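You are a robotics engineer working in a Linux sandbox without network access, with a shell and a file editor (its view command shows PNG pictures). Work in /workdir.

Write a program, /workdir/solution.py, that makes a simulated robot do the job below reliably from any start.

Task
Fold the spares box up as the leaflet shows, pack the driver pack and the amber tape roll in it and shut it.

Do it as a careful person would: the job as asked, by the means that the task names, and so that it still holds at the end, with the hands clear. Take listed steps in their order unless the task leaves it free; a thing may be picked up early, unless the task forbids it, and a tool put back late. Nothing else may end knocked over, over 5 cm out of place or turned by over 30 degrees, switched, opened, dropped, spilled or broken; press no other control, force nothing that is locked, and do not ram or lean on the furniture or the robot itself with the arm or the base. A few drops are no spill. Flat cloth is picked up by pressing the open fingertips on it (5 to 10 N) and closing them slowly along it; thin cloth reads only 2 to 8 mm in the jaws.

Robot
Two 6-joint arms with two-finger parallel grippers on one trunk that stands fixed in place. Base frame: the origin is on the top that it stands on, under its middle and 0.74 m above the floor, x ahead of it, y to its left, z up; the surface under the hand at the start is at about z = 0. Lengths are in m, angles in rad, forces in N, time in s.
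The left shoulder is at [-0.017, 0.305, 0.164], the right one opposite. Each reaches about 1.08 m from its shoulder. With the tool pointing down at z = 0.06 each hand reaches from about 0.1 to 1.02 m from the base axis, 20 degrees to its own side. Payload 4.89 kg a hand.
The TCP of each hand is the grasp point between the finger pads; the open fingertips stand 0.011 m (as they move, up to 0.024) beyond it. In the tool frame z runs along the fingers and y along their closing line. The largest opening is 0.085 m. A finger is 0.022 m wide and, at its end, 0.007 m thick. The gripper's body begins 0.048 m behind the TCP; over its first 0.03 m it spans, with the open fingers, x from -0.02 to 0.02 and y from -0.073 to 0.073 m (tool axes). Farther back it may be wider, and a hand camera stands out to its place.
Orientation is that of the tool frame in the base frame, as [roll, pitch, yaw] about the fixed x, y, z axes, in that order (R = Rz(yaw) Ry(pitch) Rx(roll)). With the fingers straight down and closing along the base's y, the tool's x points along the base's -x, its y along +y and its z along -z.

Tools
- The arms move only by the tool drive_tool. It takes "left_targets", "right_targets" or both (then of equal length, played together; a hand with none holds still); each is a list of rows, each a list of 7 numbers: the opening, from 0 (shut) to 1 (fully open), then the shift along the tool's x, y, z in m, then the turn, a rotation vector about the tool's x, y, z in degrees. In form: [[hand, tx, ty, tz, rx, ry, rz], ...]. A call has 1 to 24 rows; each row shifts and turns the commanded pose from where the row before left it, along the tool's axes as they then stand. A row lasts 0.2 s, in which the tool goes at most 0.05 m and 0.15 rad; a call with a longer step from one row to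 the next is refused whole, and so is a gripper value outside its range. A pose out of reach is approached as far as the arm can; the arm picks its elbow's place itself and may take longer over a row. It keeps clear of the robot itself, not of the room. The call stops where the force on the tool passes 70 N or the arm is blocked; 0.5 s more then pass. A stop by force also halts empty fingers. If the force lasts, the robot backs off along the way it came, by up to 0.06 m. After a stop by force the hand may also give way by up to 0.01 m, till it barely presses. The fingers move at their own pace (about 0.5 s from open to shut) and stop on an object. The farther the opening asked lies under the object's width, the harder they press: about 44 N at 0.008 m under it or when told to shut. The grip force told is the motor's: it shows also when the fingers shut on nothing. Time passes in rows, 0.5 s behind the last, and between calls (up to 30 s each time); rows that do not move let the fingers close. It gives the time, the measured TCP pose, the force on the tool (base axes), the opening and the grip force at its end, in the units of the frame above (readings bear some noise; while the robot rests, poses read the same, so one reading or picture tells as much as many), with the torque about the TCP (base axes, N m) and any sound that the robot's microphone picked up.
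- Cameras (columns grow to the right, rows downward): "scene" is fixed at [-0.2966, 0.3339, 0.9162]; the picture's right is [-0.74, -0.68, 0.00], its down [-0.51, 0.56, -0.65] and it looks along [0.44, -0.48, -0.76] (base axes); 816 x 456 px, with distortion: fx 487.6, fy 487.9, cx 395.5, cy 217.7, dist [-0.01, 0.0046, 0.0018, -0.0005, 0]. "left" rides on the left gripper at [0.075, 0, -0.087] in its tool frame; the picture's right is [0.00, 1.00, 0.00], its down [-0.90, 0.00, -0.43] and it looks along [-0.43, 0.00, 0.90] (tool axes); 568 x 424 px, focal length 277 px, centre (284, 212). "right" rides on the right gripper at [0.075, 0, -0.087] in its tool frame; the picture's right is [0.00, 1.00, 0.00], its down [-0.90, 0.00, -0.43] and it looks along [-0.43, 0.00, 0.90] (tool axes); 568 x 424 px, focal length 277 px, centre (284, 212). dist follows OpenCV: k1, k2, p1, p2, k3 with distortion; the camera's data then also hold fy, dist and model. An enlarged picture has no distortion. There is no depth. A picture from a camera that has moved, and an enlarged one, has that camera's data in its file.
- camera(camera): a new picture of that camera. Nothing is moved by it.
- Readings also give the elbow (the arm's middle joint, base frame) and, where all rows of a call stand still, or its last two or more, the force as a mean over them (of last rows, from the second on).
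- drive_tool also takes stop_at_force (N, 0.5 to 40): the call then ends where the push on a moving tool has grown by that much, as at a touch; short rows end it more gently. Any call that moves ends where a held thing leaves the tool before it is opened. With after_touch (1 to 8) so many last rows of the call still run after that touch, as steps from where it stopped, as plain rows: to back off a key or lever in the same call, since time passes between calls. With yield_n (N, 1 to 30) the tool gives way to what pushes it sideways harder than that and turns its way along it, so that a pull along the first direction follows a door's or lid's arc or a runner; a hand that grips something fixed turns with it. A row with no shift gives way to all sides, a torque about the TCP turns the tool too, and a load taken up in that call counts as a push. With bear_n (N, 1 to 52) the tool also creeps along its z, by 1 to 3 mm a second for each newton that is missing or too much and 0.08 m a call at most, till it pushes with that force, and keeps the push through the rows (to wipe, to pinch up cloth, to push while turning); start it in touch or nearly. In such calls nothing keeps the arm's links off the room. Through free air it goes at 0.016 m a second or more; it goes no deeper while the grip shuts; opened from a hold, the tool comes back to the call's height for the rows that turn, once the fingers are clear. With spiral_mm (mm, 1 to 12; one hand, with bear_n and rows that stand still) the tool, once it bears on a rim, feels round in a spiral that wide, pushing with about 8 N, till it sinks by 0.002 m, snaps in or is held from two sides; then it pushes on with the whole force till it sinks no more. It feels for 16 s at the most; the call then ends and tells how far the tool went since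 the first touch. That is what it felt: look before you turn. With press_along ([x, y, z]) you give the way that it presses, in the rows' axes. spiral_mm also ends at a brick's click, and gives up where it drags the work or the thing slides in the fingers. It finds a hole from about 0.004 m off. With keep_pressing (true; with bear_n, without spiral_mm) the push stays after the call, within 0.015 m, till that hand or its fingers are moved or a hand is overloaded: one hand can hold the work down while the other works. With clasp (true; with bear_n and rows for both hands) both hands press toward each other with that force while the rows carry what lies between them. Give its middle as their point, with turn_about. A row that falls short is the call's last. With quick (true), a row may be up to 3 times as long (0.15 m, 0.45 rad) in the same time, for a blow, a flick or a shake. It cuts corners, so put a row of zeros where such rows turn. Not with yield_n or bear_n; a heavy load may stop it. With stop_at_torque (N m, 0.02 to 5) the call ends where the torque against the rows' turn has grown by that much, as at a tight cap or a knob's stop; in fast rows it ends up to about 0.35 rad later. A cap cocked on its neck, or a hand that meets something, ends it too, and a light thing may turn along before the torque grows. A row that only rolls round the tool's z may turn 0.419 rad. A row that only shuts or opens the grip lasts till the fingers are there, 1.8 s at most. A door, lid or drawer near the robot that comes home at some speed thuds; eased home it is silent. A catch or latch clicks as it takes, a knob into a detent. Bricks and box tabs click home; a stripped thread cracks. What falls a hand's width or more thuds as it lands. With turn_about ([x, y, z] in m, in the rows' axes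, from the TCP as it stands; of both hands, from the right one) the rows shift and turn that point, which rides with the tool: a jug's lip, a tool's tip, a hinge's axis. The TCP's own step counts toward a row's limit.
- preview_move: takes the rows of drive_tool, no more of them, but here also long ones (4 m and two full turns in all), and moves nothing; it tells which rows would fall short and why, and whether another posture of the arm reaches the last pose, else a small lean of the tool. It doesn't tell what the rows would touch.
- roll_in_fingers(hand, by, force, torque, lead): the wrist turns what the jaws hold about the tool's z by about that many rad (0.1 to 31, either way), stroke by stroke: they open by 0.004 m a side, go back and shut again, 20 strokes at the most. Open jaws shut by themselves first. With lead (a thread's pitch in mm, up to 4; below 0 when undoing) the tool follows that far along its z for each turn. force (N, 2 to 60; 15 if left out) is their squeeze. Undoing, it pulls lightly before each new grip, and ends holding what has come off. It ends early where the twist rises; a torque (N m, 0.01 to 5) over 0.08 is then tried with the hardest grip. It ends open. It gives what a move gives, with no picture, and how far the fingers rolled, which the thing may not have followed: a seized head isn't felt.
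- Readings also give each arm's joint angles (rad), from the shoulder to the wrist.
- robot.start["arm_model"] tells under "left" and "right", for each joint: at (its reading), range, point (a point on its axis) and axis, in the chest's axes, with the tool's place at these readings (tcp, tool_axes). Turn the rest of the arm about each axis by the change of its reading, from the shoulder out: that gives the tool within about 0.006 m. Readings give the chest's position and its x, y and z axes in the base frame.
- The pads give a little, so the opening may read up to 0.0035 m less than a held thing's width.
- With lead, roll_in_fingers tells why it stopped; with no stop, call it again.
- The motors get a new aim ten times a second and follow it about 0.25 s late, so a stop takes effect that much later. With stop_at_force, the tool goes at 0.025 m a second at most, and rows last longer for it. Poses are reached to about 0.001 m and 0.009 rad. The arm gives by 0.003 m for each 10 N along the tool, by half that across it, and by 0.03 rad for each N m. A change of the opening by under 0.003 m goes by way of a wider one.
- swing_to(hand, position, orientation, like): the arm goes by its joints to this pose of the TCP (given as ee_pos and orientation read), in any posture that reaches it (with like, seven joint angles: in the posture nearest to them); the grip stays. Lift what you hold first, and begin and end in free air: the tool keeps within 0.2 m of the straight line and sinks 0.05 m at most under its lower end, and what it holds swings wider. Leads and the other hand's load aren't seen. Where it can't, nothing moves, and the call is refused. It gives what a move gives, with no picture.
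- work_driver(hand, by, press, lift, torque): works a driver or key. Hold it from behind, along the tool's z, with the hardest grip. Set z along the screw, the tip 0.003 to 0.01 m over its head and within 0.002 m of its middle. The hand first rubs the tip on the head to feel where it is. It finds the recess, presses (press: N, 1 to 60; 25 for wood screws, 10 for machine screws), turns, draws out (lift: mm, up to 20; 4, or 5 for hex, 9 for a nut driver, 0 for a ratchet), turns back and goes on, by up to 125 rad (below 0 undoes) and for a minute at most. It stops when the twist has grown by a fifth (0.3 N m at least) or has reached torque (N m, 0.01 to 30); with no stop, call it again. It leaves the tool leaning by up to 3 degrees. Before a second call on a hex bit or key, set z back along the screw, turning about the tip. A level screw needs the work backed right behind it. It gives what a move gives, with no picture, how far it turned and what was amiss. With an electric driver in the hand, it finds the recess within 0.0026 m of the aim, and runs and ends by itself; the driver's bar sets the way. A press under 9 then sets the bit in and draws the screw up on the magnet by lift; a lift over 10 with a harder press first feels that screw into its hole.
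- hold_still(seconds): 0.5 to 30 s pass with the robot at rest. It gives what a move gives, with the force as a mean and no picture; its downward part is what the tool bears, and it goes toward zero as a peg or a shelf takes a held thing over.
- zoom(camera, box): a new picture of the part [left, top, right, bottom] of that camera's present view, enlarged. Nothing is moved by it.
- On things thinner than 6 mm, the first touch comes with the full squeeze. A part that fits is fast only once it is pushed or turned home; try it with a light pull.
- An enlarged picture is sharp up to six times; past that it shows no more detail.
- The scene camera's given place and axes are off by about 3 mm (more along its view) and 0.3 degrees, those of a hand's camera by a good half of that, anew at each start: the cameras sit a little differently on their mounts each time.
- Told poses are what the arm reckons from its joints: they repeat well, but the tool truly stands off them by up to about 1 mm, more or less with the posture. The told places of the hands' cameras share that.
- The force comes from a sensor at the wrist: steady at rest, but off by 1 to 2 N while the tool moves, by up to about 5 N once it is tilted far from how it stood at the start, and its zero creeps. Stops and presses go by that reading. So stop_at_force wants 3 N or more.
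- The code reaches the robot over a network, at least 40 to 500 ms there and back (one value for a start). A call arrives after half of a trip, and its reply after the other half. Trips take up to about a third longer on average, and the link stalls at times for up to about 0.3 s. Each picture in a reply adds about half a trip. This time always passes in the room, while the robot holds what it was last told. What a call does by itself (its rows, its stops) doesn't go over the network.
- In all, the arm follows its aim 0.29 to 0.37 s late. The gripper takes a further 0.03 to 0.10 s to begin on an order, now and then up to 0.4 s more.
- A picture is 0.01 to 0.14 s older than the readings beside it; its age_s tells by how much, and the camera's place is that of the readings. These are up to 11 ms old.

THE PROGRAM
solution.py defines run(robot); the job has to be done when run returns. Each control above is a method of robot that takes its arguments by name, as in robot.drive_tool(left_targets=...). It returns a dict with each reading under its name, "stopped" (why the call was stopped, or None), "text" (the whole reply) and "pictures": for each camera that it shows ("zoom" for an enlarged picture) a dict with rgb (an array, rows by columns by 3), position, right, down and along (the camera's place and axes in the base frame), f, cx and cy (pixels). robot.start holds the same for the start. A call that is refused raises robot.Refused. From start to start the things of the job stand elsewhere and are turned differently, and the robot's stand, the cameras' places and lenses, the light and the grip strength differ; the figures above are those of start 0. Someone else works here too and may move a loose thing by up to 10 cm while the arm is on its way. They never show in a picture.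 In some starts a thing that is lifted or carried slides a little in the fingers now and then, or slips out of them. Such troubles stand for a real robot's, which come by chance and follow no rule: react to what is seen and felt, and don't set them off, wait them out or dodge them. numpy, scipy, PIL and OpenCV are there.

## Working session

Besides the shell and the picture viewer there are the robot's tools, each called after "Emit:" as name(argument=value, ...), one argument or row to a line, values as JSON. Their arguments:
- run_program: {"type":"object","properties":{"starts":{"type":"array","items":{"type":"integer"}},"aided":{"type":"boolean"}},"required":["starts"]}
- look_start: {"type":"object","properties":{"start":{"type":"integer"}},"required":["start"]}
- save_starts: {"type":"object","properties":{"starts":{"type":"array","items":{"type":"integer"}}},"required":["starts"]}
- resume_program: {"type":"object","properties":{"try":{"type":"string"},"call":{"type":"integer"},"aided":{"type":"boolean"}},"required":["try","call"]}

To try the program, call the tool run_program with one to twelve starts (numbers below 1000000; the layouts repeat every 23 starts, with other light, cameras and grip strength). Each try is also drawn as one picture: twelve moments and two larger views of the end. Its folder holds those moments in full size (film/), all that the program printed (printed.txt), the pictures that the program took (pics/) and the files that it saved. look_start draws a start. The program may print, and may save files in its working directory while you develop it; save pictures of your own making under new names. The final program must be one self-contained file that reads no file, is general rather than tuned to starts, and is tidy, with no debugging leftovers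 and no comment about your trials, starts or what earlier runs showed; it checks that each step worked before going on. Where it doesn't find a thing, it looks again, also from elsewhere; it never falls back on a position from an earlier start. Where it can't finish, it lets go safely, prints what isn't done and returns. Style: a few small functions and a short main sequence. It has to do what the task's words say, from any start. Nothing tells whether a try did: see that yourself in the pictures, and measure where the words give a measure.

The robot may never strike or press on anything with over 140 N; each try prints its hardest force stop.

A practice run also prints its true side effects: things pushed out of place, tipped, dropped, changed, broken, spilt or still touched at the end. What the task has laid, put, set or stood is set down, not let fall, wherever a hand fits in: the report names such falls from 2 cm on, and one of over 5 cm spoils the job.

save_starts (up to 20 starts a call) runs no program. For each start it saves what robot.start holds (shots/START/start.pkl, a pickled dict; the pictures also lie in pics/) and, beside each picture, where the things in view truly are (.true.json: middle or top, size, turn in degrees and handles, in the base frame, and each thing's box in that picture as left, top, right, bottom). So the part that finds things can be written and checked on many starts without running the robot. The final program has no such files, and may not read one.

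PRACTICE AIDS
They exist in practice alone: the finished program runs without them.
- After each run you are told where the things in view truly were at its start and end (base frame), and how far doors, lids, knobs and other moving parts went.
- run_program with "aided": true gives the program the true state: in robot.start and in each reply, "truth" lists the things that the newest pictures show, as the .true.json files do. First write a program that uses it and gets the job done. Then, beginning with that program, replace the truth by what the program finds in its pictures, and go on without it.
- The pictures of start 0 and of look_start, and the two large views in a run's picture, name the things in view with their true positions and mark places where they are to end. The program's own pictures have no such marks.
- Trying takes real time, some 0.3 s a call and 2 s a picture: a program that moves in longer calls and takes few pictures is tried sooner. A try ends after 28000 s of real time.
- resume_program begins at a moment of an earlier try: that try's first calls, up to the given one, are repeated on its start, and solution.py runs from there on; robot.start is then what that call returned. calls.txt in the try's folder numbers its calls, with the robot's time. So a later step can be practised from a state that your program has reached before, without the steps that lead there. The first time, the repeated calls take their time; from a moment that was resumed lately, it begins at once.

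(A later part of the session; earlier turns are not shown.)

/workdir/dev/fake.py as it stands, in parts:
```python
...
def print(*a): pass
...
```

Emit:
run_program(
  starts=[4600,4601,4602,4603,4604,4605,4606,4607,4608,4609,4610,4611],
)

```text
start 4600: the program ran to its end; ended at 1284 s after 567 calls; force stops 0; side effects: none; picture: runs/134_start4600/film.png
truly, at the start (base frame, m): spares box middle [0.103, -0.196, 0.002], turned -158.0 degrees; driver pack middle [0.032, 0.099, 0.009], turned 91.0 degrees; amber tape roll middle [0.291, 0.201, 0.008], turned 78.0 degrees; box leaflet middle [0.397, -0.109, 0.133], turned -86.0 degrees; spares box left lid wing middle [0.278, -0.354, 0.002], turned to 0.0 degrees (shut 90.0, open 0.0); spares box left side middle [0.206, -0.153, 0.002], turned to 0.0 degrees (shut 90.0, open 0.0); spares box lid middle [0.183, -0.389, 0.002], turned to 0.0 degrees (shut 90.0, open 0.0); spares box left front ear middle [0.165, -0.054, 0.002], turned to -0.0 degrees (shut 90.0, open 0.0); spares box left back ear middle [0.247, -0.252, 0.002], turned to 0.0 degrees (shut 90.0, open 0.0); motor carton middle [0.63, -0.74, 0.06], turned -94.0 degrees; spares box back wall middle [0.144, -0.295, 0.002], turned to -0.0 degrees (shut 90.0, open 0.0)
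truly, at the end (base frame, m): spares box wall top middle [0.196, -0.096, 0.053], turned to 87.9 degrees (shut 90.0, open 0.0); spares box lid flap middle [0.188, -0.098, 0.032], turned to 87.6 degrees (shut 90.0, open 0.0); spares box lid middle [0.114, -0.123, 0.053], turned to 92.1 degrees (shut 90.0, open 0.0); spares box front wall middle [0.199, -0.095, 0.027], turned to 89.4 degrees (shut 90.0, open 0.0); spares box inner wall middle [0.192, -0.097, 0.028], turned to 91.3 degrees (shut 90.0, open 0.0); spares box left lid wing middle [0.143, -0.198, 0.033], turned to 94.7 degrees (shut 90.0, open 0.0); spares box left side middle [0.149, -0.203, 0.027], turned to 89.2 degrees (shut 90.0, open 0.0); spares box right lid wing middle [0.091, -0.044, 0.033], turned to 89.4 degrees (shut 90.0, open 0.0); spares box right side middle [0.093, -0.039, 0.027], turned to 89.9 degrees (shut 90.0, open 0.0); box leaflet middle [0.397, -0.109, 0.133], turned -86.0 degrees; spares box back wall middle [0.043, -0.147, 0.027], turned to 87.5 degrees (shut 90.0, open 0.0)
truly, parts that move: spares box left lid wing turns from 90 (shut) to 0 (open) degrees: 0 at the start, 0 to 158.9 on the way, 94.7 at the end; spares box left side turns from 90 (shut) to 0 (open) degrees: 0 at the start, 0 to 143.6 on the way, 89.2 at the end; spares box lid turns from 90 (shut) to 0 (open) degrees: 0 at the start, -2.7 to 92.1 on the way, 92.1 at the end; spares box left front ear turns from 90 (shut) to 0 (open) degrees: -0 at the start, -21 to 138.9 on the way, 89.6 at the end; spares box left back ear turns from 90 (shut) to 0 (open) degrees: 0 at the start, -20.9 to 150.8 on the way, 89.7 at the end; spares box back wall turns from 90 (shut) to 0 (open) degrees: -0 at the start, -0.5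 to 90.5 on the way, 87.5 at the end; spares box right side turns from 90 (shut) to 0 (open) degrees: 0 at the start, 0 to 142.2 on the way, 89.9 at the end; spares box right back ear turns from 90 (shut) to 0 (open) degrees: 0 at the start, -17.1 to 150.4 on the way, 89.7 at the end

start 4601: the program ran to its end; ended at 1195 s after 529 calls; force stops 0; side effects: none; picture: runs/134_start4601/film.png
truly, at the start (base frame, m): spares box middle [0.02, -0.24, 0.002], turned -18.0 degrees; driver pack middle [0.207, -0.422, 0.009], turned -19.0 degrees; amber tape roll middle [0.115, -0.649, 0.008], turned 26.0 degrees
truly, at the end (base frame, m): spares box middle [0.168, -0.092, 0.002], turned -69.0 degrees; spares box wall top middle [0.095, -0.121, 0.053], turned to 89.0 degrees (shut 90.0, open 0.0); spares box lid middle [0.175, -0.09, 0.055], turned to 91.1 degrees (shut 90.0, open 0.0); spares box lid flap middle [0.103, -0.118, 0.036], turned to 88.4 degrees (shut 90.0, open 0.0); spares box inner wall middle [0.098, -0.12, 0.028], turned to 90.2 degrees (shut 90.0, open 0.0); spares box front wall middle [0.092, -0.122, 0.027], turned to 89.4 degrees (shut 90.0, open 0.0); spares box right lid wing middle [0.201, -0.167, 0.035], turned to 90.7 degrees (shut 90.0, open 0.0); spares box back wall middle [0.245, -0.062, 0.027], turned to 87.4 degrees (shut 90.0, open 0.0); spares box right side middle [0.2, -0.173, 0.027], turned to 89.8 degrees (shut 90.0, open 0.0); spares box left lid wing middle [0.141, -0.015, 0.035], turned to 92.0 degrees (shut 90.0, open 0.0); spares box left side middle [0.136, -0.012, 0.027], turned to 90.1 degrees (shut 90.0, open 0.0); box leaflet middle [-0.285, -0.273, 0.133], turned 86.0 degrees
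truly, parts that move: spares box back wall turns from 90 (shut) to 0 (open) degrees: -0 at the start, -0.7 to 90.5 on the way, 87.4 at the end; spares box right back ear turns from 90 (shut) to 0 (open) degrees: 0 at the start, -18.2 to 150.4 on the way, 89.4 at the end; spares box lid turns from 90 (shut) to 0 (open) degrees: 0 at the start, -2.7 to 91.1 on the way, 91.1 at the end; spares box right side turns from 90 (shut) to 0 (open) degrees: 0 at the start, 0 to 142.6 on the way, 89.8 at the end; spares box right lid wing turns from 90 (shut) to 0 (open) degrees: 0 at the start, 0 to 157.8 on the way, 90.7 at the end; spares box left back ear turns from 90 (shut) to 0 (open) degrees: 0 at the start, -11.7 to 151.1 on the way, 89.5 at the end; spares box left side turns from 90 (shut) to 0 (open) degrees: 0 at the start, 0 to 140.2 on the way, 90.1 at the end; spares box left lid wing turns from 90 (shut) to 0 (open) degrees: 0 at the start, -0.1 to 154.1 on the way, 92 at the end

start 4602: the program ran to its end; ended at 1014 s after 458 calls; force stops 0; side effects: none; picture: runs/134_start4602/film.png
truly, at the start (base frame, m): spares box middle [0.153, -0.072, 0.002], turned 175.0 degrees; driver pack middle [0.117, 0.243, 0.009], turned 83.0 degrees; spares box inside top [0.153, -0.074, 0.003], turned 175.0 degrees; amber tape roll middle [0.315, 0.096, 0.008], turned -173.0 degrees; box leaflet middle [0.545, -0.066, 0.133], turned -89.0 degrees; spares box left side middle [0.264, -0.083, 0.002], turned to 0.0 degrees (shut 90.0, open 0.0); spares box left back ear middle [0.254, -0.189, 0.002], turned to 0.0 degrees (shut 90.0, open 0.0); spares box left front ear middle [0.274, 0.025, 0.002], turned to -0.0 degrees (shut 90.0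, open 0.0)
truly, at the end (base frame, m): spares box middle [0.274, 0.042, 0.002], turned -177.0 degrees; spares box left lid wing middle [0.355, 0.043, 0.034], turned to 93.8 degrees (shut 90.0, open 0.0); spares box right lid wing middle [0.193, 0.034, 0.034], turned to 89.9 degrees (shut 90.0, open 0.0); spares box lid middle [0.275, 0.035, 0.053], turned to 91.8 degrees (shut 90.0, open 0.0); spares box left side middle [0.361, 0.047, 0.027], turned to 89.5 degrees (shut 90.0, open 0.0); spares box right side middle [0.188, 0.037, 0.027], turned to 89.5 degrees (shut 90.0, open 0.0); spares box left back ear middle [0.337, -0.033, 0.027], turned to 89.4 degrees (shut 90.0, open 0.0); box leaflet middle [0.545, -0.066, 0.133], turned -89.0 degrees; spares box wall top middle [0.27, 0.121, 0.052], turned to 91.8 degrees (shut 90.0, open 0.0); spares box back wall middle [0.279, -0.04, 0.027], turned to 87.5 degrees (shut 90.0, open 0.0); spares box lid flap middle [0.271, 0.112, 0.033], turned to 87.7 degrees (shut 90.0, open 0.0); spares box inner wall middle [0.27, 0.117, 0.027], turned to 87.4 degrees (shut 90.0, open 0.0); spares box front wall middle [0.27, 0.124, 0.027], turned to 89.4 degrees (shut 90.0, open 0.0)
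truly, parts that move: spares box left side turns from 90 (shut) to 0 (open) degrees: 0 at the start, 0 to 143.1 on the way, 89.5 at the end; spares box left back ear turns from 90 (shut) to 0 (open) degrees: 0 at the start, -19.4 to 151.8 on the way, 89.4 at the end; spares box left front ear turns from 90 (shut) to 0 (open) degrees: -0 at the start, -19.4 to 139.5 on the way, 89.6 at the end; spares box back wall turns from 90 (shut) to 0 (open) degrees: -0 at the start, -0.3 to 90.5 on the way, 87.5 at the end; spares box right side turns from 90 (shut) to 0 (open) degrees: 0 at the start, 0 to 141.6 on the way, 89.5 at the end; spares box front wall turns from 90 (shut) to 0 (open) degrees: -0 at the start, -0.1 to 90.5 on the way, 89.4 at the end; spares box right back ear turns from 90 (shut) to 0 (open) degrees: 0 at the start, -14.6 to 147 on the way, 89.4 at the end; spares box wall top turns from 90 (shut) to 0 (open) degrees: -0 at the start, -0 to 97.2 on the way, 91.8 at the end

start 4603: the program ran to its end; ended at 1175 s after 507 calls; force stops 0; side effects: none; picture: runs/134_start4603/film.png
truly, at the start (base frame, m): spares box middle [0.179, -0.08, 0.002], turned -146.0 degrees; driver pack middle [0.31, 0.153, 0.009], turned 61.0 degrees; spares box inside top [0.18, -0.081, 0.003], turned -146.0 degrees; amber tape roll middle [0.125, 0.164, 0.008], turned 0.0 degrees; box leaflet middle [0.539, -0.031, 0.133], turned -72.0 degrees; spares box left lid wing middle [0.383, -0.198, 0.002], turned to 0.0 degrees (shut 90.0, open 0.0); spares box left back ear middle [0.332, -0.105, 0.002], turned to 0.0 degrees (shut 90.0, open 0.0); spares box left side middle [0.272, -0.016, 0.002], turned to 0.0 degrees (shut 90.0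, open 0.0); spares box lid middle [0.297, -0.253, 0.002], turned to 0.0 degrees (shut 90.0, open 0.0); spares box back wall middle [0.24, -0.168, 0.002], turned to -0.0 degrees (shut 90.0, open 0.0)
truly, at the end (base frame, m): spares box middle [0.289, 0.049, 0.002], turned -168.0 degrees; spares box lid middle [0.291, 0.042, 0.054], turned to 91.6 degrees (shut 90.0, open 0.0); spares box right lid wing middle [0.21, 0.028, 0.034], turned to 89.8 degrees (shut 90.0, open 0.0); spares box right side middle [0.205, 0.03, 0.027], turned to 89.6 degrees (shut 90.0, open 0.0); spares box wall top middle [0.273, 0.126, 0.052], turned to 91.3 degrees (shut 90.0, open 0.0); spares box left lid wing middle [0.369, 0.063, 0.034], turned to 94.1 degrees (shut 90.0, open 0.0); spares box lid flap middle [0.274, 0.117, 0.034], turned to 87.9 degrees (shut 90.0, open 0.0); spares box left side middle [0.374, 0.068, 0.027], turned to 89.6 degrees (shut 90.0, open 0.0); spares box inner wall middle [0.273, 0.122, 0.027], turned to 87.9 degrees (shut 90.0, open 0.0); spares box front wall middle [0.272, 0.129, 0.027], turned to 89.4 degrees (shut 90.0, open 0.0); spares box back wall middle [0.307, -0.032, 0.027], turned to 87.5 degrees (shut 90.0, open 0.0); box leaflet middle [0.539, -0.031, 0.133], turned -72.0 degrees
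truly, parts that move: spares box left lid wing turns from 90 (shut) to 0 (open) degrees: 0 at the start, 0 to 157.6 on the way, 94.1 at the end; spares box left back ear turns from 90 (shut) to 0 (open) degrees: 0 at the start, -19.7 to 150.7 on the way, 89.4 at the end; spares box left side turns from 90 (shut) to 0 (open) degrees: 0 at the start, 0 to 143.2 on the way, 89.6 at the end; spares box lid turns from 90 (shut) to 0 (open) degrees: 0 at the start, -2.7 to 91.6 on the way, 91.6 at the end; spares box back wall turns from 90 (shut) to 0 (open) degrees: -0 at the start, -0.3 to 90.5 on the way, 87.5 at the end; spares box right back ear turns from 90 (shut) to 0 (open) degrees: 0 at the start, -17.1 to 152.3 on the way, 89.7 at the end; spares box right side turns from 90 (shut) to 0 (open) degrees: 0 at the start, 0 to 142.2 on the way, 89.6 at the end; spares box right lid wing turns from 90 (shut) to 0 (open) degrees: 0 at the start, 0 to 165.1 on the way, 89.8 at the end

start 4604: the program ran to its end; ended at 1030 s after 437 calls; force stops 0; side effects: none; picture: runs/134_start4604/film.png
truly, at the start (base frame, m): spares box middle [0.248, -0.04, 0.002], turned 160.0 degrees; spares box inside top [0.248, -0.042, 0.003], turned 160.0 degrees; amber tape roll middle [0.004, 0.179, 0.008], turned 50.0 degrees; box leaflet middle [0.564, -0.037, 0.133], turned -85.0 degrees; spares box left front ear middle [0.39, 0.022, 0.002], turned to -0.0 degrees (shut 90.0, open 0.0); spares box left side middle [0.354, -0.079, 0.002], turned to 0.0 degrees (shut 90.0, open 0.0); spares box left back ear middle [0.317, -0.179, 0.002], turned to 0.0 degrees (shut 90.0, open 0.0); spares box front wall middle [0.285, 0.06, 0.002], turned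 to -0.0 degrees (shut 90.0, open 0.0); spares box wall top middle [0.295, 0.087, 0.002], turned to -0.0 degrees (shut 90.0, open 0.0); spares box inner wall middle [0.305, 0.114, 0.002], turned to -0.0 degrees (shut 90.0, open 0.0)
truly, at the end (base frame, m): spares box middle [0.344, 0.189, 0.002], turned 141.0 degrees; spares box inside top [0.343, 0.188, 0.003], turned 141.0 degrees; spares box right lid wing middle [0.278, 0.237, 0.033], turned to 90.0 degrees (shut 90.0, open 0.0); spares box lid middle [0.34, 0.183, 0.053], turned to 92.0 degrees (shut 90.0, open 0.0); spares box left lid wing middle [0.404, 0.136, 0.034], turned to 95.4 degrees (shut 90.0, open 0.0); spares box right side middle [0.277, 0.243, 0.027], turned to 89.5 degrees (shut 90.0, open 0.0); spares box left side middle [0.412, 0.135, 0.027], turned to 89.5 degrees (shut 90.0, open 0.0); spares box right back ear middle [0.25, 0.164, 0.027], turned to 89.5 degrees (shut 90.0, open 0.0); spares box wall top middle [0.393, 0.25, 0.052], turned to 92.2 degrees (shut 90.0, open 0.0); spares box back wall middle [0.293, 0.124, 0.027], turned to 87.5 degrees (shut 90.0, open 0.0); spares box lid flap middle [0.388, 0.244, 0.033], turned to 87.6 degrees (shut 90.0, open 0.0); box leaflet middle [0.564, -0.037, 0.133], turned -85.0 degrees; spares box inner wall middle [0.391, 0.247, 0.027], turned to 87.0 degrees (shut 90.0, open 0.0); spares box front wall middle [0.395, 0.253, 0.027], turned to 89.4 degrees (shut 90.0, open 0.0)
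truly, parts that move: spares box left front ear turns from 90 (shut) to 0 (open) degrees: -0 at the start, -18.9 to 141.6 on the way, 89.6 at the end; spares box left side turns from 90 (shut) to 0 (open) degrees: 0 at the start, 0 to 142.9 on the way, 89.5 at the end; spares box left back ear turns from 90 (shut) to 0 (open) degrees: 0 at the start, -18.9 to 149.6 on the way, 89.4 at the end; spares box front wall turns from 90 (shut) to 0 (open) degrees: -0 at the start, -0.3 to 90.5 on the way, 89.4 at the end; spares box wall top turns from 90 (shut) to 0 (open) degrees: -0 at the start, -0 to 97.7 on the way, 92.2 at the end; spares box inner wall turns from 90 (shut) to 0 (open) degrees: -0 at the start, -0 to 108.9 on the way, 87 at the end; spares box back wall turns from 90 (shut) to 0 (open) degrees: -0 at the start, -0.3 to 90.5 on the way, 87.5 at the end; spares box lid turns from 90 (shut) to 0 (open) degrees: 0 at the start, -2.7 to 92 on the way, 92 at the end

start 4605: the program ran to its end; ended at 1359 s after 577 calls; force stops 0; side effects: none; picture: runs/134_start4605/film.png
truly, at the start (base frame, m): spares box middle [0.085, -0.178, 0.002], turned -158.0 degrees; driver pack middle [0.192, 0.1, 0.009], turned -141.0 degrees; amber tape roll middle [0.067, 0.233, 0.008], turned 121.0 degrees; box leaflet middle [0.42, -0.084, 0.133], turned -80.0 degrees; spares box left lid wing middle [0.26, -0.336, 0.002], turned to 0.0 degrees (shut 90.0, open 0.0); spares box lid flap middle [0.201, -0.462, 0.002], turned to 0.0 degrees (shut 90.0, open 0.0); motor carton middle [0.63, -0.74, 0.06], turned -94.0 degrees; spares box lid middle [0.165, -0.372, 0.002], turned to 0.0 degrees (shut 90.0, open 0.0); spares box left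 back ear middle [0.229, -0.235, 0.002], turned to 0.0 degrees (shut 90.0, open 0.0); spares box left front ear middle [0.148, -0.036, 0.002], turned to -0.0 degrees (shut 90.0, open 0.0); spares box left side middle [0.189, -0.136, 0.002], turned to 0.0 degrees (shut 90.0, open 0.0)
truly, at the end (base frame, m): spares box middle [0.332, 0.238, 0.002], turned 109.0 degrees; spares box lid middle [0.325, 0.235, 0.053], turned to 92.3 degrees (shut 90.0, open 0.0); spares box left lid wing middle [0.355, 0.159, 0.033], turned to 90.1 degrees (shut 90.0, open 0.0); spares box right lid wing middle [0.302, 0.313, 0.033], turned to 94.1 degrees (shut 90.0, open 0.0); spares box wall top middle [0.406, 0.264, 0.053], turned to 89.2 degrees (shut 90.0, open 0.0); spares box left side middle [0.36, 0.156, 0.027], turned to 89.4 degrees (shut 90.0, open 0.0); spares box right side middle [0.303, 0.32, 0.027], turned to 89.3 degrees (shut 90.0, open 0.0); spares box back wall middle [0.254, 0.21, 0.027], turned to 87.5 degrees (shut 90.0, open 0.0); spares box lid flap middle [0.398, 0.261, 0.032], turned to 87.3 degrees (shut 90.0, open 0.0); spares box inner wall middle [0.402, 0.262, 0.028], turned to 90.0 degrees (shut 90.0, open 0.0); spares box front wall middle [0.409, 0.265, 0.027], turned to 89.4 degrees (shut 90.0, open 0.0); box leaflet middle [0.42, -0.084, 0.133], turned -80.0 degrees
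truly, parts that move: spares box left lid wing turns from 90 (shut) to 0 (open) degrees: 0 at the start, 0 to 160.2 on the way, 90.1 at the end; spares box lid flap turns from 90 (shut) to 0 (open) degrees: 0 at the start, 0 to 122 on the way, 87.3 at the end; spares box lid turns from 90 (shut) to 0 (open) degrees: 0 at the start, -2.7 to 92.3 on the way, 92.3 at the end; spares box left back ear turns from 90 (shut) to 0 (open) degrees: 0 at the start, -22.4 to 149.8 on the way, 89.4 at the end; spares box left front ear turns from 90 (shut) to 0 (open) degrees: -0 at the start, -22.5 to 138.5 on the way, 89.6 at the end; spares box left side turns from 90 (shut) to 0 (open) degrees: 0 at the start, 0 to 144.2 on the way, 89.4 at the end; spares box back wall turns from 90 (shut) to 0 (open) degrees: -0 at the start, -0.5 to 90.5 on the way, 87.5 at the end; spares box right back ear turns from 90 (shut) to 0 (open) degrees: 0 at the start, -14.8 to 148.5 on the way, 89.4 at the end

start 4606: the program ran to its end; ended at 1241 s after 497 calls; force stops 0; side effects: none; picture: runs/134_start4606/film.png
truly, at the start (base frame, m): spares box middle [0.222, 0.001, 0.002], turned -37.0 degrees; driver pack middle [0.051, -0.194, 0.009], turned -41.0 degrees; spares box inside top [0.223, 0.003, 0.003], turned -37.0 degrees; amber tape roll middle [0.325, -0.196, 0.008], turned 6.0 degrees; spares box right lid wing middle [0.431, 0.109, 0.002], turned to 0.0 degrees (shut 90.0, open 0.0); spares box right back ear middle [0.375, 0.019, 0.002], turned to 0.0 degrees (shut 90.0, open 0.0); spares box lid middle [0.348, 0.168, 0.002], turned to -0.0 degrees (shut 90.0, open 0.0); spares box lid flap middle [0.407, 0.246, 0.002], turned to 0.0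 degrees (shut 90.0, open 0.0); spares box back wall middle [0.286, 0.087, 0.002], turned to -0.0 degrees (shut 90.0, open 0.0); spares box right side middle [0.311, -0.066, 0.002], turned to 0.0 degrees (shut 90.0, open 0.0); spares box left lid wing middle [0.269, 0.232, 0.002], turned to 0.0 degrees (shut 90.0, open 0.0)
truly, at the end (base frame, m): spares box middle [0.302, -0.054, 0.002], turned 3.0 degrees; spares box left lid wing middle [0.222, -0.055, 0.034], turned to 94.4 degrees (shut 90.0, open 0.0); spares box right lid wing middle [0.384, -0.046, 0.034], turned to 90.6 degrees (shut 90.0, open 0.0); spares box lid middle [0.302, -0.047, 0.054], turned to 91.5 degrees (shut 90.0, open 0.0); spares box left side middle [0.216, -0.059, 0.027], turned to 89.6 degrees (shut 90.0, open 0.0); spares box right side middle [0.389, -0.049, 0.027], turned to 89.6 degrees (shut 90.0, open 0.0); spares box left back ear middle [0.24, 0.021, 0.027], turned to 89.4 degrees (shut 90.0, open 0.0); spares box back wall middle [0.297, 0.028, 0.027], turned to 87.5 degrees (shut 90.0, open 0.0); spares box wall top middle [0.307, -0.133, 0.052], turned to 92.7 degrees (shut 90.0, open 0.0); spares box lid flap middle [0.306, -0.124, 0.034], turned to 88.0 degrees (shut 90.0, open 0.0); spares box inner wall middle [0.306, -0.129, 0.027], turned to 86.5 degrees (shut 90.0, open 0.0); spares box front wall middle [0.307, -0.136, 0.027], turned to 89.5 degrees (shut 90.0, open 0.0); box leaflet middle [-0.16, 0.084, 0.133], turned 91.0 degrees
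truly, parts that move: spares box right lid wing turns from 90 (shut) to 0 (open) degrees: 0 at the start, 0 to 157.5 on the way, 90.6 at the end; spares box right back ear turns from 90 (shut) to 0 (open) degrees: 0 at the start, -23.9 to 149.5 on the way, 89.4 at the end; spares box lid turns from 90 (shut) to 0 (open) degrees: -0 at the start, -2.7 to 91.5 on the way, 91.5 at the end; spares box lid flap turns from 90 (shut) to 0 (open) degrees: 0 at the start, 0 to 126.9 on the way, 88 at the end; spares box back wall turns from 90 (shut) to 0 (open) degrees: -0 at the start, -0.2 to 90.5 on the way, 87.5 at the end; spares box right side turns from 90 (shut) to 0 (open) degrees: 0 at the start, 0 to 144.7 on the way, 89.6 at the end; spares box left lid wing turns from 90 (shut) to 0 (open) degrees: 0 at the start, 0 to 158 on the way, 94.4 at the end; spares box left back ear turns from 90 (shut) to 0 (open) degrees: 0 at the start, -11.1 to 150.2 on the way, 89.4 at the end

start 4607: the program ran to its end; ended at 1101 s after 491 calls; force stops 0; side effects: none; picture: runs/134_start4607/film.png
truly, at the start (base frame, m): spares box middle [0.065, -0.162, 0.002], turned -180.0 degrees; driver pack middle [0.177, 0.211, 0.009], turned -152.0 degrees; spares box inside top [0.065, -0.164, 0.003], turned -180.0 degrees; amber tape roll middle [0.257, 0.037, 0.008], turned 112.0 degrees; motor carton middle [0.63, -0.74, 0.06], turned -94.0 degrees; box leaflet middle [0.484, -0.175, 0.133], turned -70.0 degrees; spares box left front ear middle [0.176, -0.054, 0.002], turned to -0.0 degrees (shut 90.0, open 0.0); spares box left side middle [0.177, -0.161, 0.002], turned to 0.0 degrees (shut 90.0, open 0.0)
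truly, at the end (base frame, m): spares box lid middle [0.316, 0.201, 0.054], turned to 91.7 degrees (shut 90.0, open 0.0); spares box right lid wing middle [0.252, 0.251, 0.034], turned to 92.2 degrees (shut 90.0, open 0.0); spares box right side middle [0.249, 0.257, 0.027], turned to 89.5 degrees (shut 90.0, open 0.0); spares box left lid wing middle [0.385, 0.157, 0.034], turned to 90.6 degrees (shut 90.0, open 0.0); spares box wall top middle [0.365, 0.271, 0.052], turned to 92.2 degrees (shut 90.0, open 0.0); spares box left side middle [0.391, 0.157, 0.027], turned to 89.5 degrees (shut 90.0, open 0.0); spares box right back ear middle [0.228, 0.176, 0.027], turned to 89.4 degrees (shut 90.0, open 0.0); spares box back wall middle [0.273, 0.139, 0.027], turned to 87.5 degrees (shut 90.0, open 0.0); spares box lid flap middle [0.361, 0.265, 0.034], turned to 87.9 degrees (shut 90.0, open 0.0); spares box inner wall middle [0.363, 0.268, 0.027], turned to 87.0 degrees (shut 90.0, open 0.0); spares box front wall middle [0.367, 0.274, 0.027], turned to 89.4 degrees (shut 90.0, open 0.0); box leaflet middle [0.484, -0.175, 0.133], turned -70.0 degrees
truly, parts that move: spares box left front ear turns from 90 (shut) to 0 (open) degrees: -0 at the start, -21.2 to 141.2 on the way, 89.6 at the end; spares box left side turns from 90 (shut) to 0 (open) degrees: 0 at the start, 0 to 143.7 on the way, 89.5 at the end; spares box front wall turns from 90 (shut) to 0 (open) degrees: -0 at the start, -0.1 to 90.5 on the way, 89.4 at the end; spares box back wall turns from 90 (shut) to 0 (open) degrees: -0 at the start, -0.3 to 90.5 on the way, 87.5 at the end; spares box wall top turns from 90 (shut) to 0 (open) degrees: -0 at the start, -0 to 97.2 on the way, 92.2 at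 the end; spares box left back ear turns from 90 (shut) to 0 (open) degrees: 0 at the start, -21.1 to 147.7 on the way, 89.4 at the end; spares box right side turns from 90 (shut) to 0 (open) degrees: 0 at the start, 0 to 140.9 on the way, 89.5 at the end; spares box inner wall turns from 90 (shut) to 0 (open) degrees: -0 at the start, -0 to 108.5 on the way, 87 at the end

start 4608: the program ran to its end; ended at 1083 s after 457 calls; force stops 0; side effects: none; picture: runs/134_start4608/film.png
truly, at the start (base frame, m): spares box middle [0.094, -0.157, 0.002], turned 168.0 degrees; driver pack middle [0.145, 0.138, 0.009], turned 166.0 degrees; spares box inside top [0.094, -0.159, 0.003], turned 168.0 degrees; amber tape roll middle [0.289, 0.036, 0.008], turned 73.0 degrees; box leaflet middle [0.519, -0.136, 0.133], turned -108.0 degrees; motor carton middle [0.63, -0.74, 0.06], turned -94.0 degrees
truly, at the end (base frame, m): spares box middle [0.353, 0.219, 0.002], turned 145.0 degrees; spares box wall top middle [0.398, 0.283, 0.052], turned to 92.0 degrees (shut 90.0, open 0.0); spares box right lid wing middle [0.284, 0.264, 0.033], turned to 90.0 degrees (shut 90.0, open 0.0); spares box right side middle [0.282, 0.27, 0.027], turned to 89.4 degrees (shut 90.0, open 0.0); spares box lid flap middle [0.393, 0.277, 0.032], turned to 87.5 degrees (shut 90.0, open 0.0); spares box front wall middle [0.4, 0.286, 0.027], turned to 89.4 degrees (shut 90.0, open 0.0); spares box inner wall middle [0.396, 0.28, 0.027], turned to 87.2 degrees (shut 90.0, open 0.0); spares box lid middle [0.348, 0.213, 0.053], turned to 92.2 degrees (shut 90.0, open 0.0); spares box left lid wing middle [0.416, 0.17, 0.033], turned to 96.4 degrees (shut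 90.0, open 0.0); spares box back wall middle [0.305, 0.152, 0.027], turned to 87.5 degrees (shut 90.0, open 0.0); spares box left side middle [0.423, 0.169, 0.027], turned to 89.4 degrees (shut 90.0, open 0.0); spares box left back ear middle [0.355, 0.122, 0.027], turned to 89.4 degrees (shut 90.0, open 0.0)
truly, parts that move: spares box left side turns from 90 (shut) to 0 (open) degrees: 0 at the start, 0 to 143.3 on the way, 89.4 at the end; spares box front wall turns from 90 (shut) to 0 (open) degrees: -0 at the start, -0.1 to 90.2 on the way, 89.4 at the end; spares box back wall turns from 90 (shut) to 0 (open) degrees: -0 at the start, -0.5 to 90.5 on the way, 87.5 at the end; spares box right side turns from 90 (shut) to 0 (open) degrees: 0 at the start, 0 to 140.9 on the way, 89.4 at the end; spares box wall top turns from 90 (shut) to 0 (open) degrees: -0 at the start, -0 to 97 on the way, 92 at the end; spares box left front ear turns from 90 (shut) to 0 (open) degrees: -0 at the start, -20.2 to 140.8 on the way, 89.6 at the end; spares box right front ear turns from 90 (shut) to 0 (open) degrees: -0 at the start, -13.2 to 139.6 on the way, 89.6 at the end; spares box left back ear turns from 90 (shut) to 0 (open) degrees: 0 at the start, -20.2 to 148.9 on the way, 89.4 at the end

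start 4609: the program ran to its end; ended at 1149 s after 482 calls; force stops 2, the hardest at 70 N; side effects: none; picture: runs/134_start4609/film.png
truly, at the start (base frame, m): spares box middle [0.227, 0.001, 0.002], turned 156.0 degrees; driver pack middle [0.243, 0.305, 0.009], turned 85.0 degrees; spares box inside top [0.227, -0.001, 0.003], turned 156.0 degrees; amber tape roll middle [0.025, 0.176, 0.008], turned 64.0 degrees; box leaflet middle [0.515, -0.018, 0.133], turned -84.0 degrees; spares box left front ear middle [0.374, 0.052, 0.002], turned to -0.0 degrees (shut 90.0, open 0.0); spares box left side middle [0.329, -0.046, 0.002], turned to 0.0 degrees (shut 90.0, open 0.0); spares box wall top middle [0.284, 0.125, 0.002], turned to -0.0 degrees (shut 90.0, open 0.0); spares box front wall middle [0.272, 0.099, 0.002], turned to -0.0 degrees (shut 90.0, open 0.0); spares box inner wall middle [0.296, 0.151, 0.002], turned to -0.0 degrees (shut 90.0, open 0.0); spares box left back ear middle [0.285, -0.143, 0.002], turned to 0.0 degrees (shut 90.0, open 0.0); spares box back wall middle [0.183, -0.097, 0.002], turned to -0.0 degrees (shut 90.0, open 0.0); spares box right front ear middle [0.17, 0.145, 0.002], turned to -0.0 degrees (shut 90.0, open 0.0); clogged hot end middle [0.38, 1.12, 0.06], turned -90.0 degrees; spares box right side middle [0.125, 0.047, 0.002], turned to 0.0 degrees (shut 90.0, open 0.0); spares box left lid wing middle [0.232, -0.235, 0.002], turned to 0.0 degrees (shut 90.0, open 0.0)
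truly, at the end (base frame, m): spares box lid middle [0.275, 0.186, 0.054], turned to 91.6 degrees (shut 90.0, open 0.0); spares box wall top middle [0.283, 0.271, 0.052], turned to 92.1 degrees (shut 90.0, open 0.0); spares box lid flap middle [0.282, 0.263, 0.034], turned to 87.9 degrees (shut 90.0, open 0.0); spares box inner wall middle [0.282, 0.268, 0.027], turned to 87.1 degrees (shut 90.0, open 0.0); spares box right lid wing middle [0.194, 0.197, 0.034], turned to 89.3 degrees (shut 90.0, open 0.0); spares box front wall middle [0.283, 0.275, 0.027], turned to 89.5 degrees (shut 90.0, open 0.0); spares box back wall middle [0.268, 0.111, 0.027], turned to 87.5 degrees (shut 90.0, open 0.0); spares box right side middle [0.19, 0.201, 0.027], turned to 89.9 degrees (shut 90.0, open 0.0); spares box left front ear middle [0.34, 0.266, 0.027], turned to 89.6 degrees (shut 90.0, open 0.0); spares box left lid wing middle [0.355, 0.182, 0.034], turned to 96.3 degrees (shut 90.0, open 0.0); spares box left side middle [0.362, 0.186, 0.027], turned to 90.2 degrees (shut 90.0, open 0.0); box leaflet middle [0.515, -0.018, 0.133], turned -84.0 degrees
truly, parts that move: spares box left front ear turns from 90 (shut) to 0 (open) degrees: -0 at the start, -17.4 to 141.2 on the way, 89.6 at the end; spares box left side turns from 90 (shut) to 0 (open) degrees: 0 at the start, 0 to 142.3 on the way, 90.2 at the end; spares box wall top turns from 90 (shut) to 0 (open) degrees: -0 at the start, -0 to 97.7 on the way, 92.1 at the end; spares box front wall turns from 90 (shut) to 0 (open) degrees: -0 at the start, -0.1 to 90.5 on the way, 89.5 at the end; spares box inner wall turns from 90 (shut) to 0 (open) degrees: -0 at the start, -0 to 109.7 on the way, 87.1 at the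 end; spares box left back ear turns from 90 (shut) to 0 (open) degrees: 0 at the start, -17.3 to 152.3 on the way, 89.5 at the end; spares box back wall turns from 90 (shut) to 0 (open) degrees: -0 at the start, -0.7 to 90.5 on the way, 87.5 at the end; spares box right front ear turns from 90 (shut) to 0 (open) degrees: -0 at the start, -14.6 to 139.5 on the way, 89.6 at the end

start 4610: the program ran to its end; ended at 1165 s after 487 calls; force stops 0; side effects: none; picture: runs/134_start4610/film.png
truly, at the start (base frame, m): spares box middle [0.202, -0.149, 0.002], turned -161.0 degrees; driver pack middle [0.233, 0.182, 0.009], turned 29.0 degrees; spares box inside top [0.202, -0.151, 0.003], turned -161.0 degrees; amber tape roll middle [0.114, 0.123, 0.008], turned -52.0 degrees; box leaflet middle [0.497, -0.112, 0.133], turned -93.0 degrees; motor carton middle [0.68, -0.69, 0.06], turned -94.0 degrees; spares box left lid wing middle [0.367, -0.318, 0.002], turned to 0.0 degrees (shut 90.0, open 0.0); spares box left back ear middle [0.342, -0.214, 0.002], turned to 0.0 degrees (shut 90.0, open 0.0); spares box left front ear middle [0.273, -0.011, 0.002], turned to -0.0 degrees (shut 90.0, open 0.0)
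truly, at the end (base frame, m): spares box middle [0.285, 0.074, 0.002], turned 177.0 degrees; spares box wall top middle [0.289, 0.153, 0.052], turned to 92.7 degrees (shut 90.0, open 0.0); spares box lid middle [0.285, 0.067, 0.054], turned to 91.7 degrees (shut 90.0, open 0.0); spares box lid flap middle [0.289, 0.144, 0.034], turned to 87.8 degrees (shut 90.0, open 0.0); spares box front wall middle [0.29, 0.156, 0.027], turned to 89.5 degrees (shut 90.0, open 0.0); spares box inner wall middle [0.289, 0.149, 0.027], turned to 86.5 degrees (shut 90.0, open 0.0); spares box right lid wing middle [0.204, 0.075, 0.034], turned to 93.4 degrees (shut 90.0, open 0.0); spares box back wall middle [0.281, -0.008, 0.027], turned to 87.5 degrees (shut 90.0, open 0.0); spares box right side middle [0.199, 0.079, 0.027], turned to 89.6 degrees (shut 90.0, open 0.0); spares box left lid wing middle [0.367, 0.066, 0.034], turned to 90.6 degrees (shut 90.0, open 0.0); spares box left side middle [0.372, 0.069, 0.027], turned to 89.6 degrees (shut 90.0, open 0.0); box leaflet middle [0.497, -0.112, 0.133], turned -93.0 degrees
truly, parts that move: spares box left lid wing turns from 90 (shut) to 0 (open) degrees: 0 at the start, 0 to 160 on the way, 90.6 at the end; spares box left back ear turns from 90 (shut) to 0 (open) degrees: 0 at the start, -18.1 to 149 on the way, 89.4 at the end; spares box left front ear turns from 90 (shut) to 0 (open) degrees: -0 at the start, -18.2 to 141.9 on the way, 89.6 at the end; spares box back wall turns from 90 (shut) to 0 (open) degrees: -0 at the start, -0.6 to 90.5 on the way, 87.5 at the end; spares box lid turns from 90 (shut) to 0 (open) degrees: 0 at the start, -2.6 to 91.7 on the way, 91.7 at the end; spares box right lid wing turns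 from 90 (shut) to 0 (open) degrees: 0 at the start, 0 to 156.4 on the way, 93.4 at the end; spares box right back ear turns from 90 (shut) to 0 (open) degrees: 0 at the start, -14.3 to 149.7 on the way, 89.4 at the end; spares box lid flap turns from 90 (shut) to 0 (open) degrees: 0 at the start, 0 to 127.5 on the way, 87.8 at the end

start 4611: the program ran to its end; ended at 1033 s after 469 calls; force stops 0; side effects: none; picture: runs/134_start4611/film.png
truly, at the start (base frame, m): spares box middle [0.087, -0.202, 0.002], turned 150.0 degrees; driver pack middle [0.162, 0.053, 0.009], turned 115.0 degrees; spares box inside top [0.086, -0.203, 0.003], turned 150.0 degrees; amber tape roll middle [0.163, 0.164, 0.008], turned 148.0 degrees; motor carton middle [0.63, -0.74, 0.06], turned -94.0 degrees; box leaflet middle [0.431, -0.23, 0.133], turned -98.0 degrees
truly, at the end (base frame, m): spares box middle [0.332, 0.174, 0.002], turned 142.0 degrees; spares box right lid wing middle [0.266, 0.221, 0.034], turned to 93.8 degrees (shut 90.0, open 0.0); spares box lid middle [0.328, 0.169, 0.053], turned to 91.9 degrees (shut 90.0, open 0.0); spares box right side middle [0.264, 0.227, 0.027], turned to 89.7 degrees (shut 90.0, open 0.0); spares box wall top middle [0.38, 0.237, 0.052], turned to 94.0 degrees (shut 90.0, open 0.0); spares box back wall middle [0.282, 0.109, 0.027], turned to 87.5 degrees (shut 90.0, open 0.0); spares box left lid wing middle [0.395, 0.121, 0.034], turned to 90.3 degrees (shut 90.0, open 0.0); spares box right back ear middle [0.239, 0.148, 0.027], turned to 89.4 degrees (shut 90.0, open 0.0); spares box lid flap middle [0.375, 0.23, 0.033], turned to 87.6 degrees (shut 90.0, open 0.0); spares box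 left side middle [0.401, 0.121, 0.027], turned to 89.7 degrees (shut 90.0, open 0.0); spares box inner wall middle [0.378, 0.234, 0.027], turned to 85.2 degrees (shut 90.0, open 0.0); spares box front wall middle [0.382, 0.239, 0.027], turned to 89.5 degrees (shut 90.0, open 0.0); box leaflet middle [0.431, -0.23, 0.133], turned -98.0 degrees
truly, parts that move: spares box left front ear turns from 90 (shut) to 0 (open) degrees: -0 at the start, -18.6 to 141.1 on the way, 89.6 at the end; spares box left side turns from 90 (shut) to 0 (open) degrees: 0 at the start, 0 to 142.8 on the way, 89.7 at the end; spares box inner wall turns from 90 (shut) to 0 (open) degrees: -0 at the start, -0 to 108.1 on the way, 85.2 at the end; spares box wall top turns from 90 (shut) to 0 (open) degrees: -0 at the start, -0 to 98.3 on the way, 94 at the end; spares box front wall turns from 90 (shut) to 0 (open) degrees: -0 at the start, -0.1 to 90.5 on the way, 89.5 at the end; spares box left back ear turns from 90 (shut) to 0 (open) degrees: 0 at the start, -18.5 to 149.4 on the way, 89.4 at the end; spares box right side turns from 90 (shut) to 0 (open) degrees: 0 at the start, 0 to 140.1 on the way, 89.7 at the end; spares box back wall turns from 90 (shut) to 0 (open) degrees: -0 at the start, -0.3 to 90.5 on the way, 87.5 at the end
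```

```bash
cd /workdir && cat > dev/ends.py <<'E'
import sys,glob,cv2,numpy as np
T=[]
for d in sorted(glob.glob(f'/workdir/runs/{sys.argv[1]}_*')):
    F=sorted(glob.glob(d+'/pics/*.png')); print(d[-4:],repr(open(d+'/printed.txt').read()[:200]),end='; ')
    for f in (F[-6],F[-5],F[-1]):
        T.append(cv2.putText(cv2.resize(cv2.imread(f),(300,224),interpolation=cv2.INTER_AREA),d[-4:],(4,16),0,0.55,(0,0,255),2))
while len(T)%6: T.append(0*T[0])
cv2.imwrite('/workdir/tmp/ends_%s.png'%sys.argv[1],np.vstack([np.hstack(T[i:i+6]) for i in range(0,len(T),6)]))
E
python dev/ends.py 134
```

```text
4600 ''; 4601 ''; 4602 ''; 4603 ''; 4604 ''; 4605 ''; 4606 ''; 4607 ''; 4608 ''; 4609 ''; 4610 ''; 4611 ''; 
```

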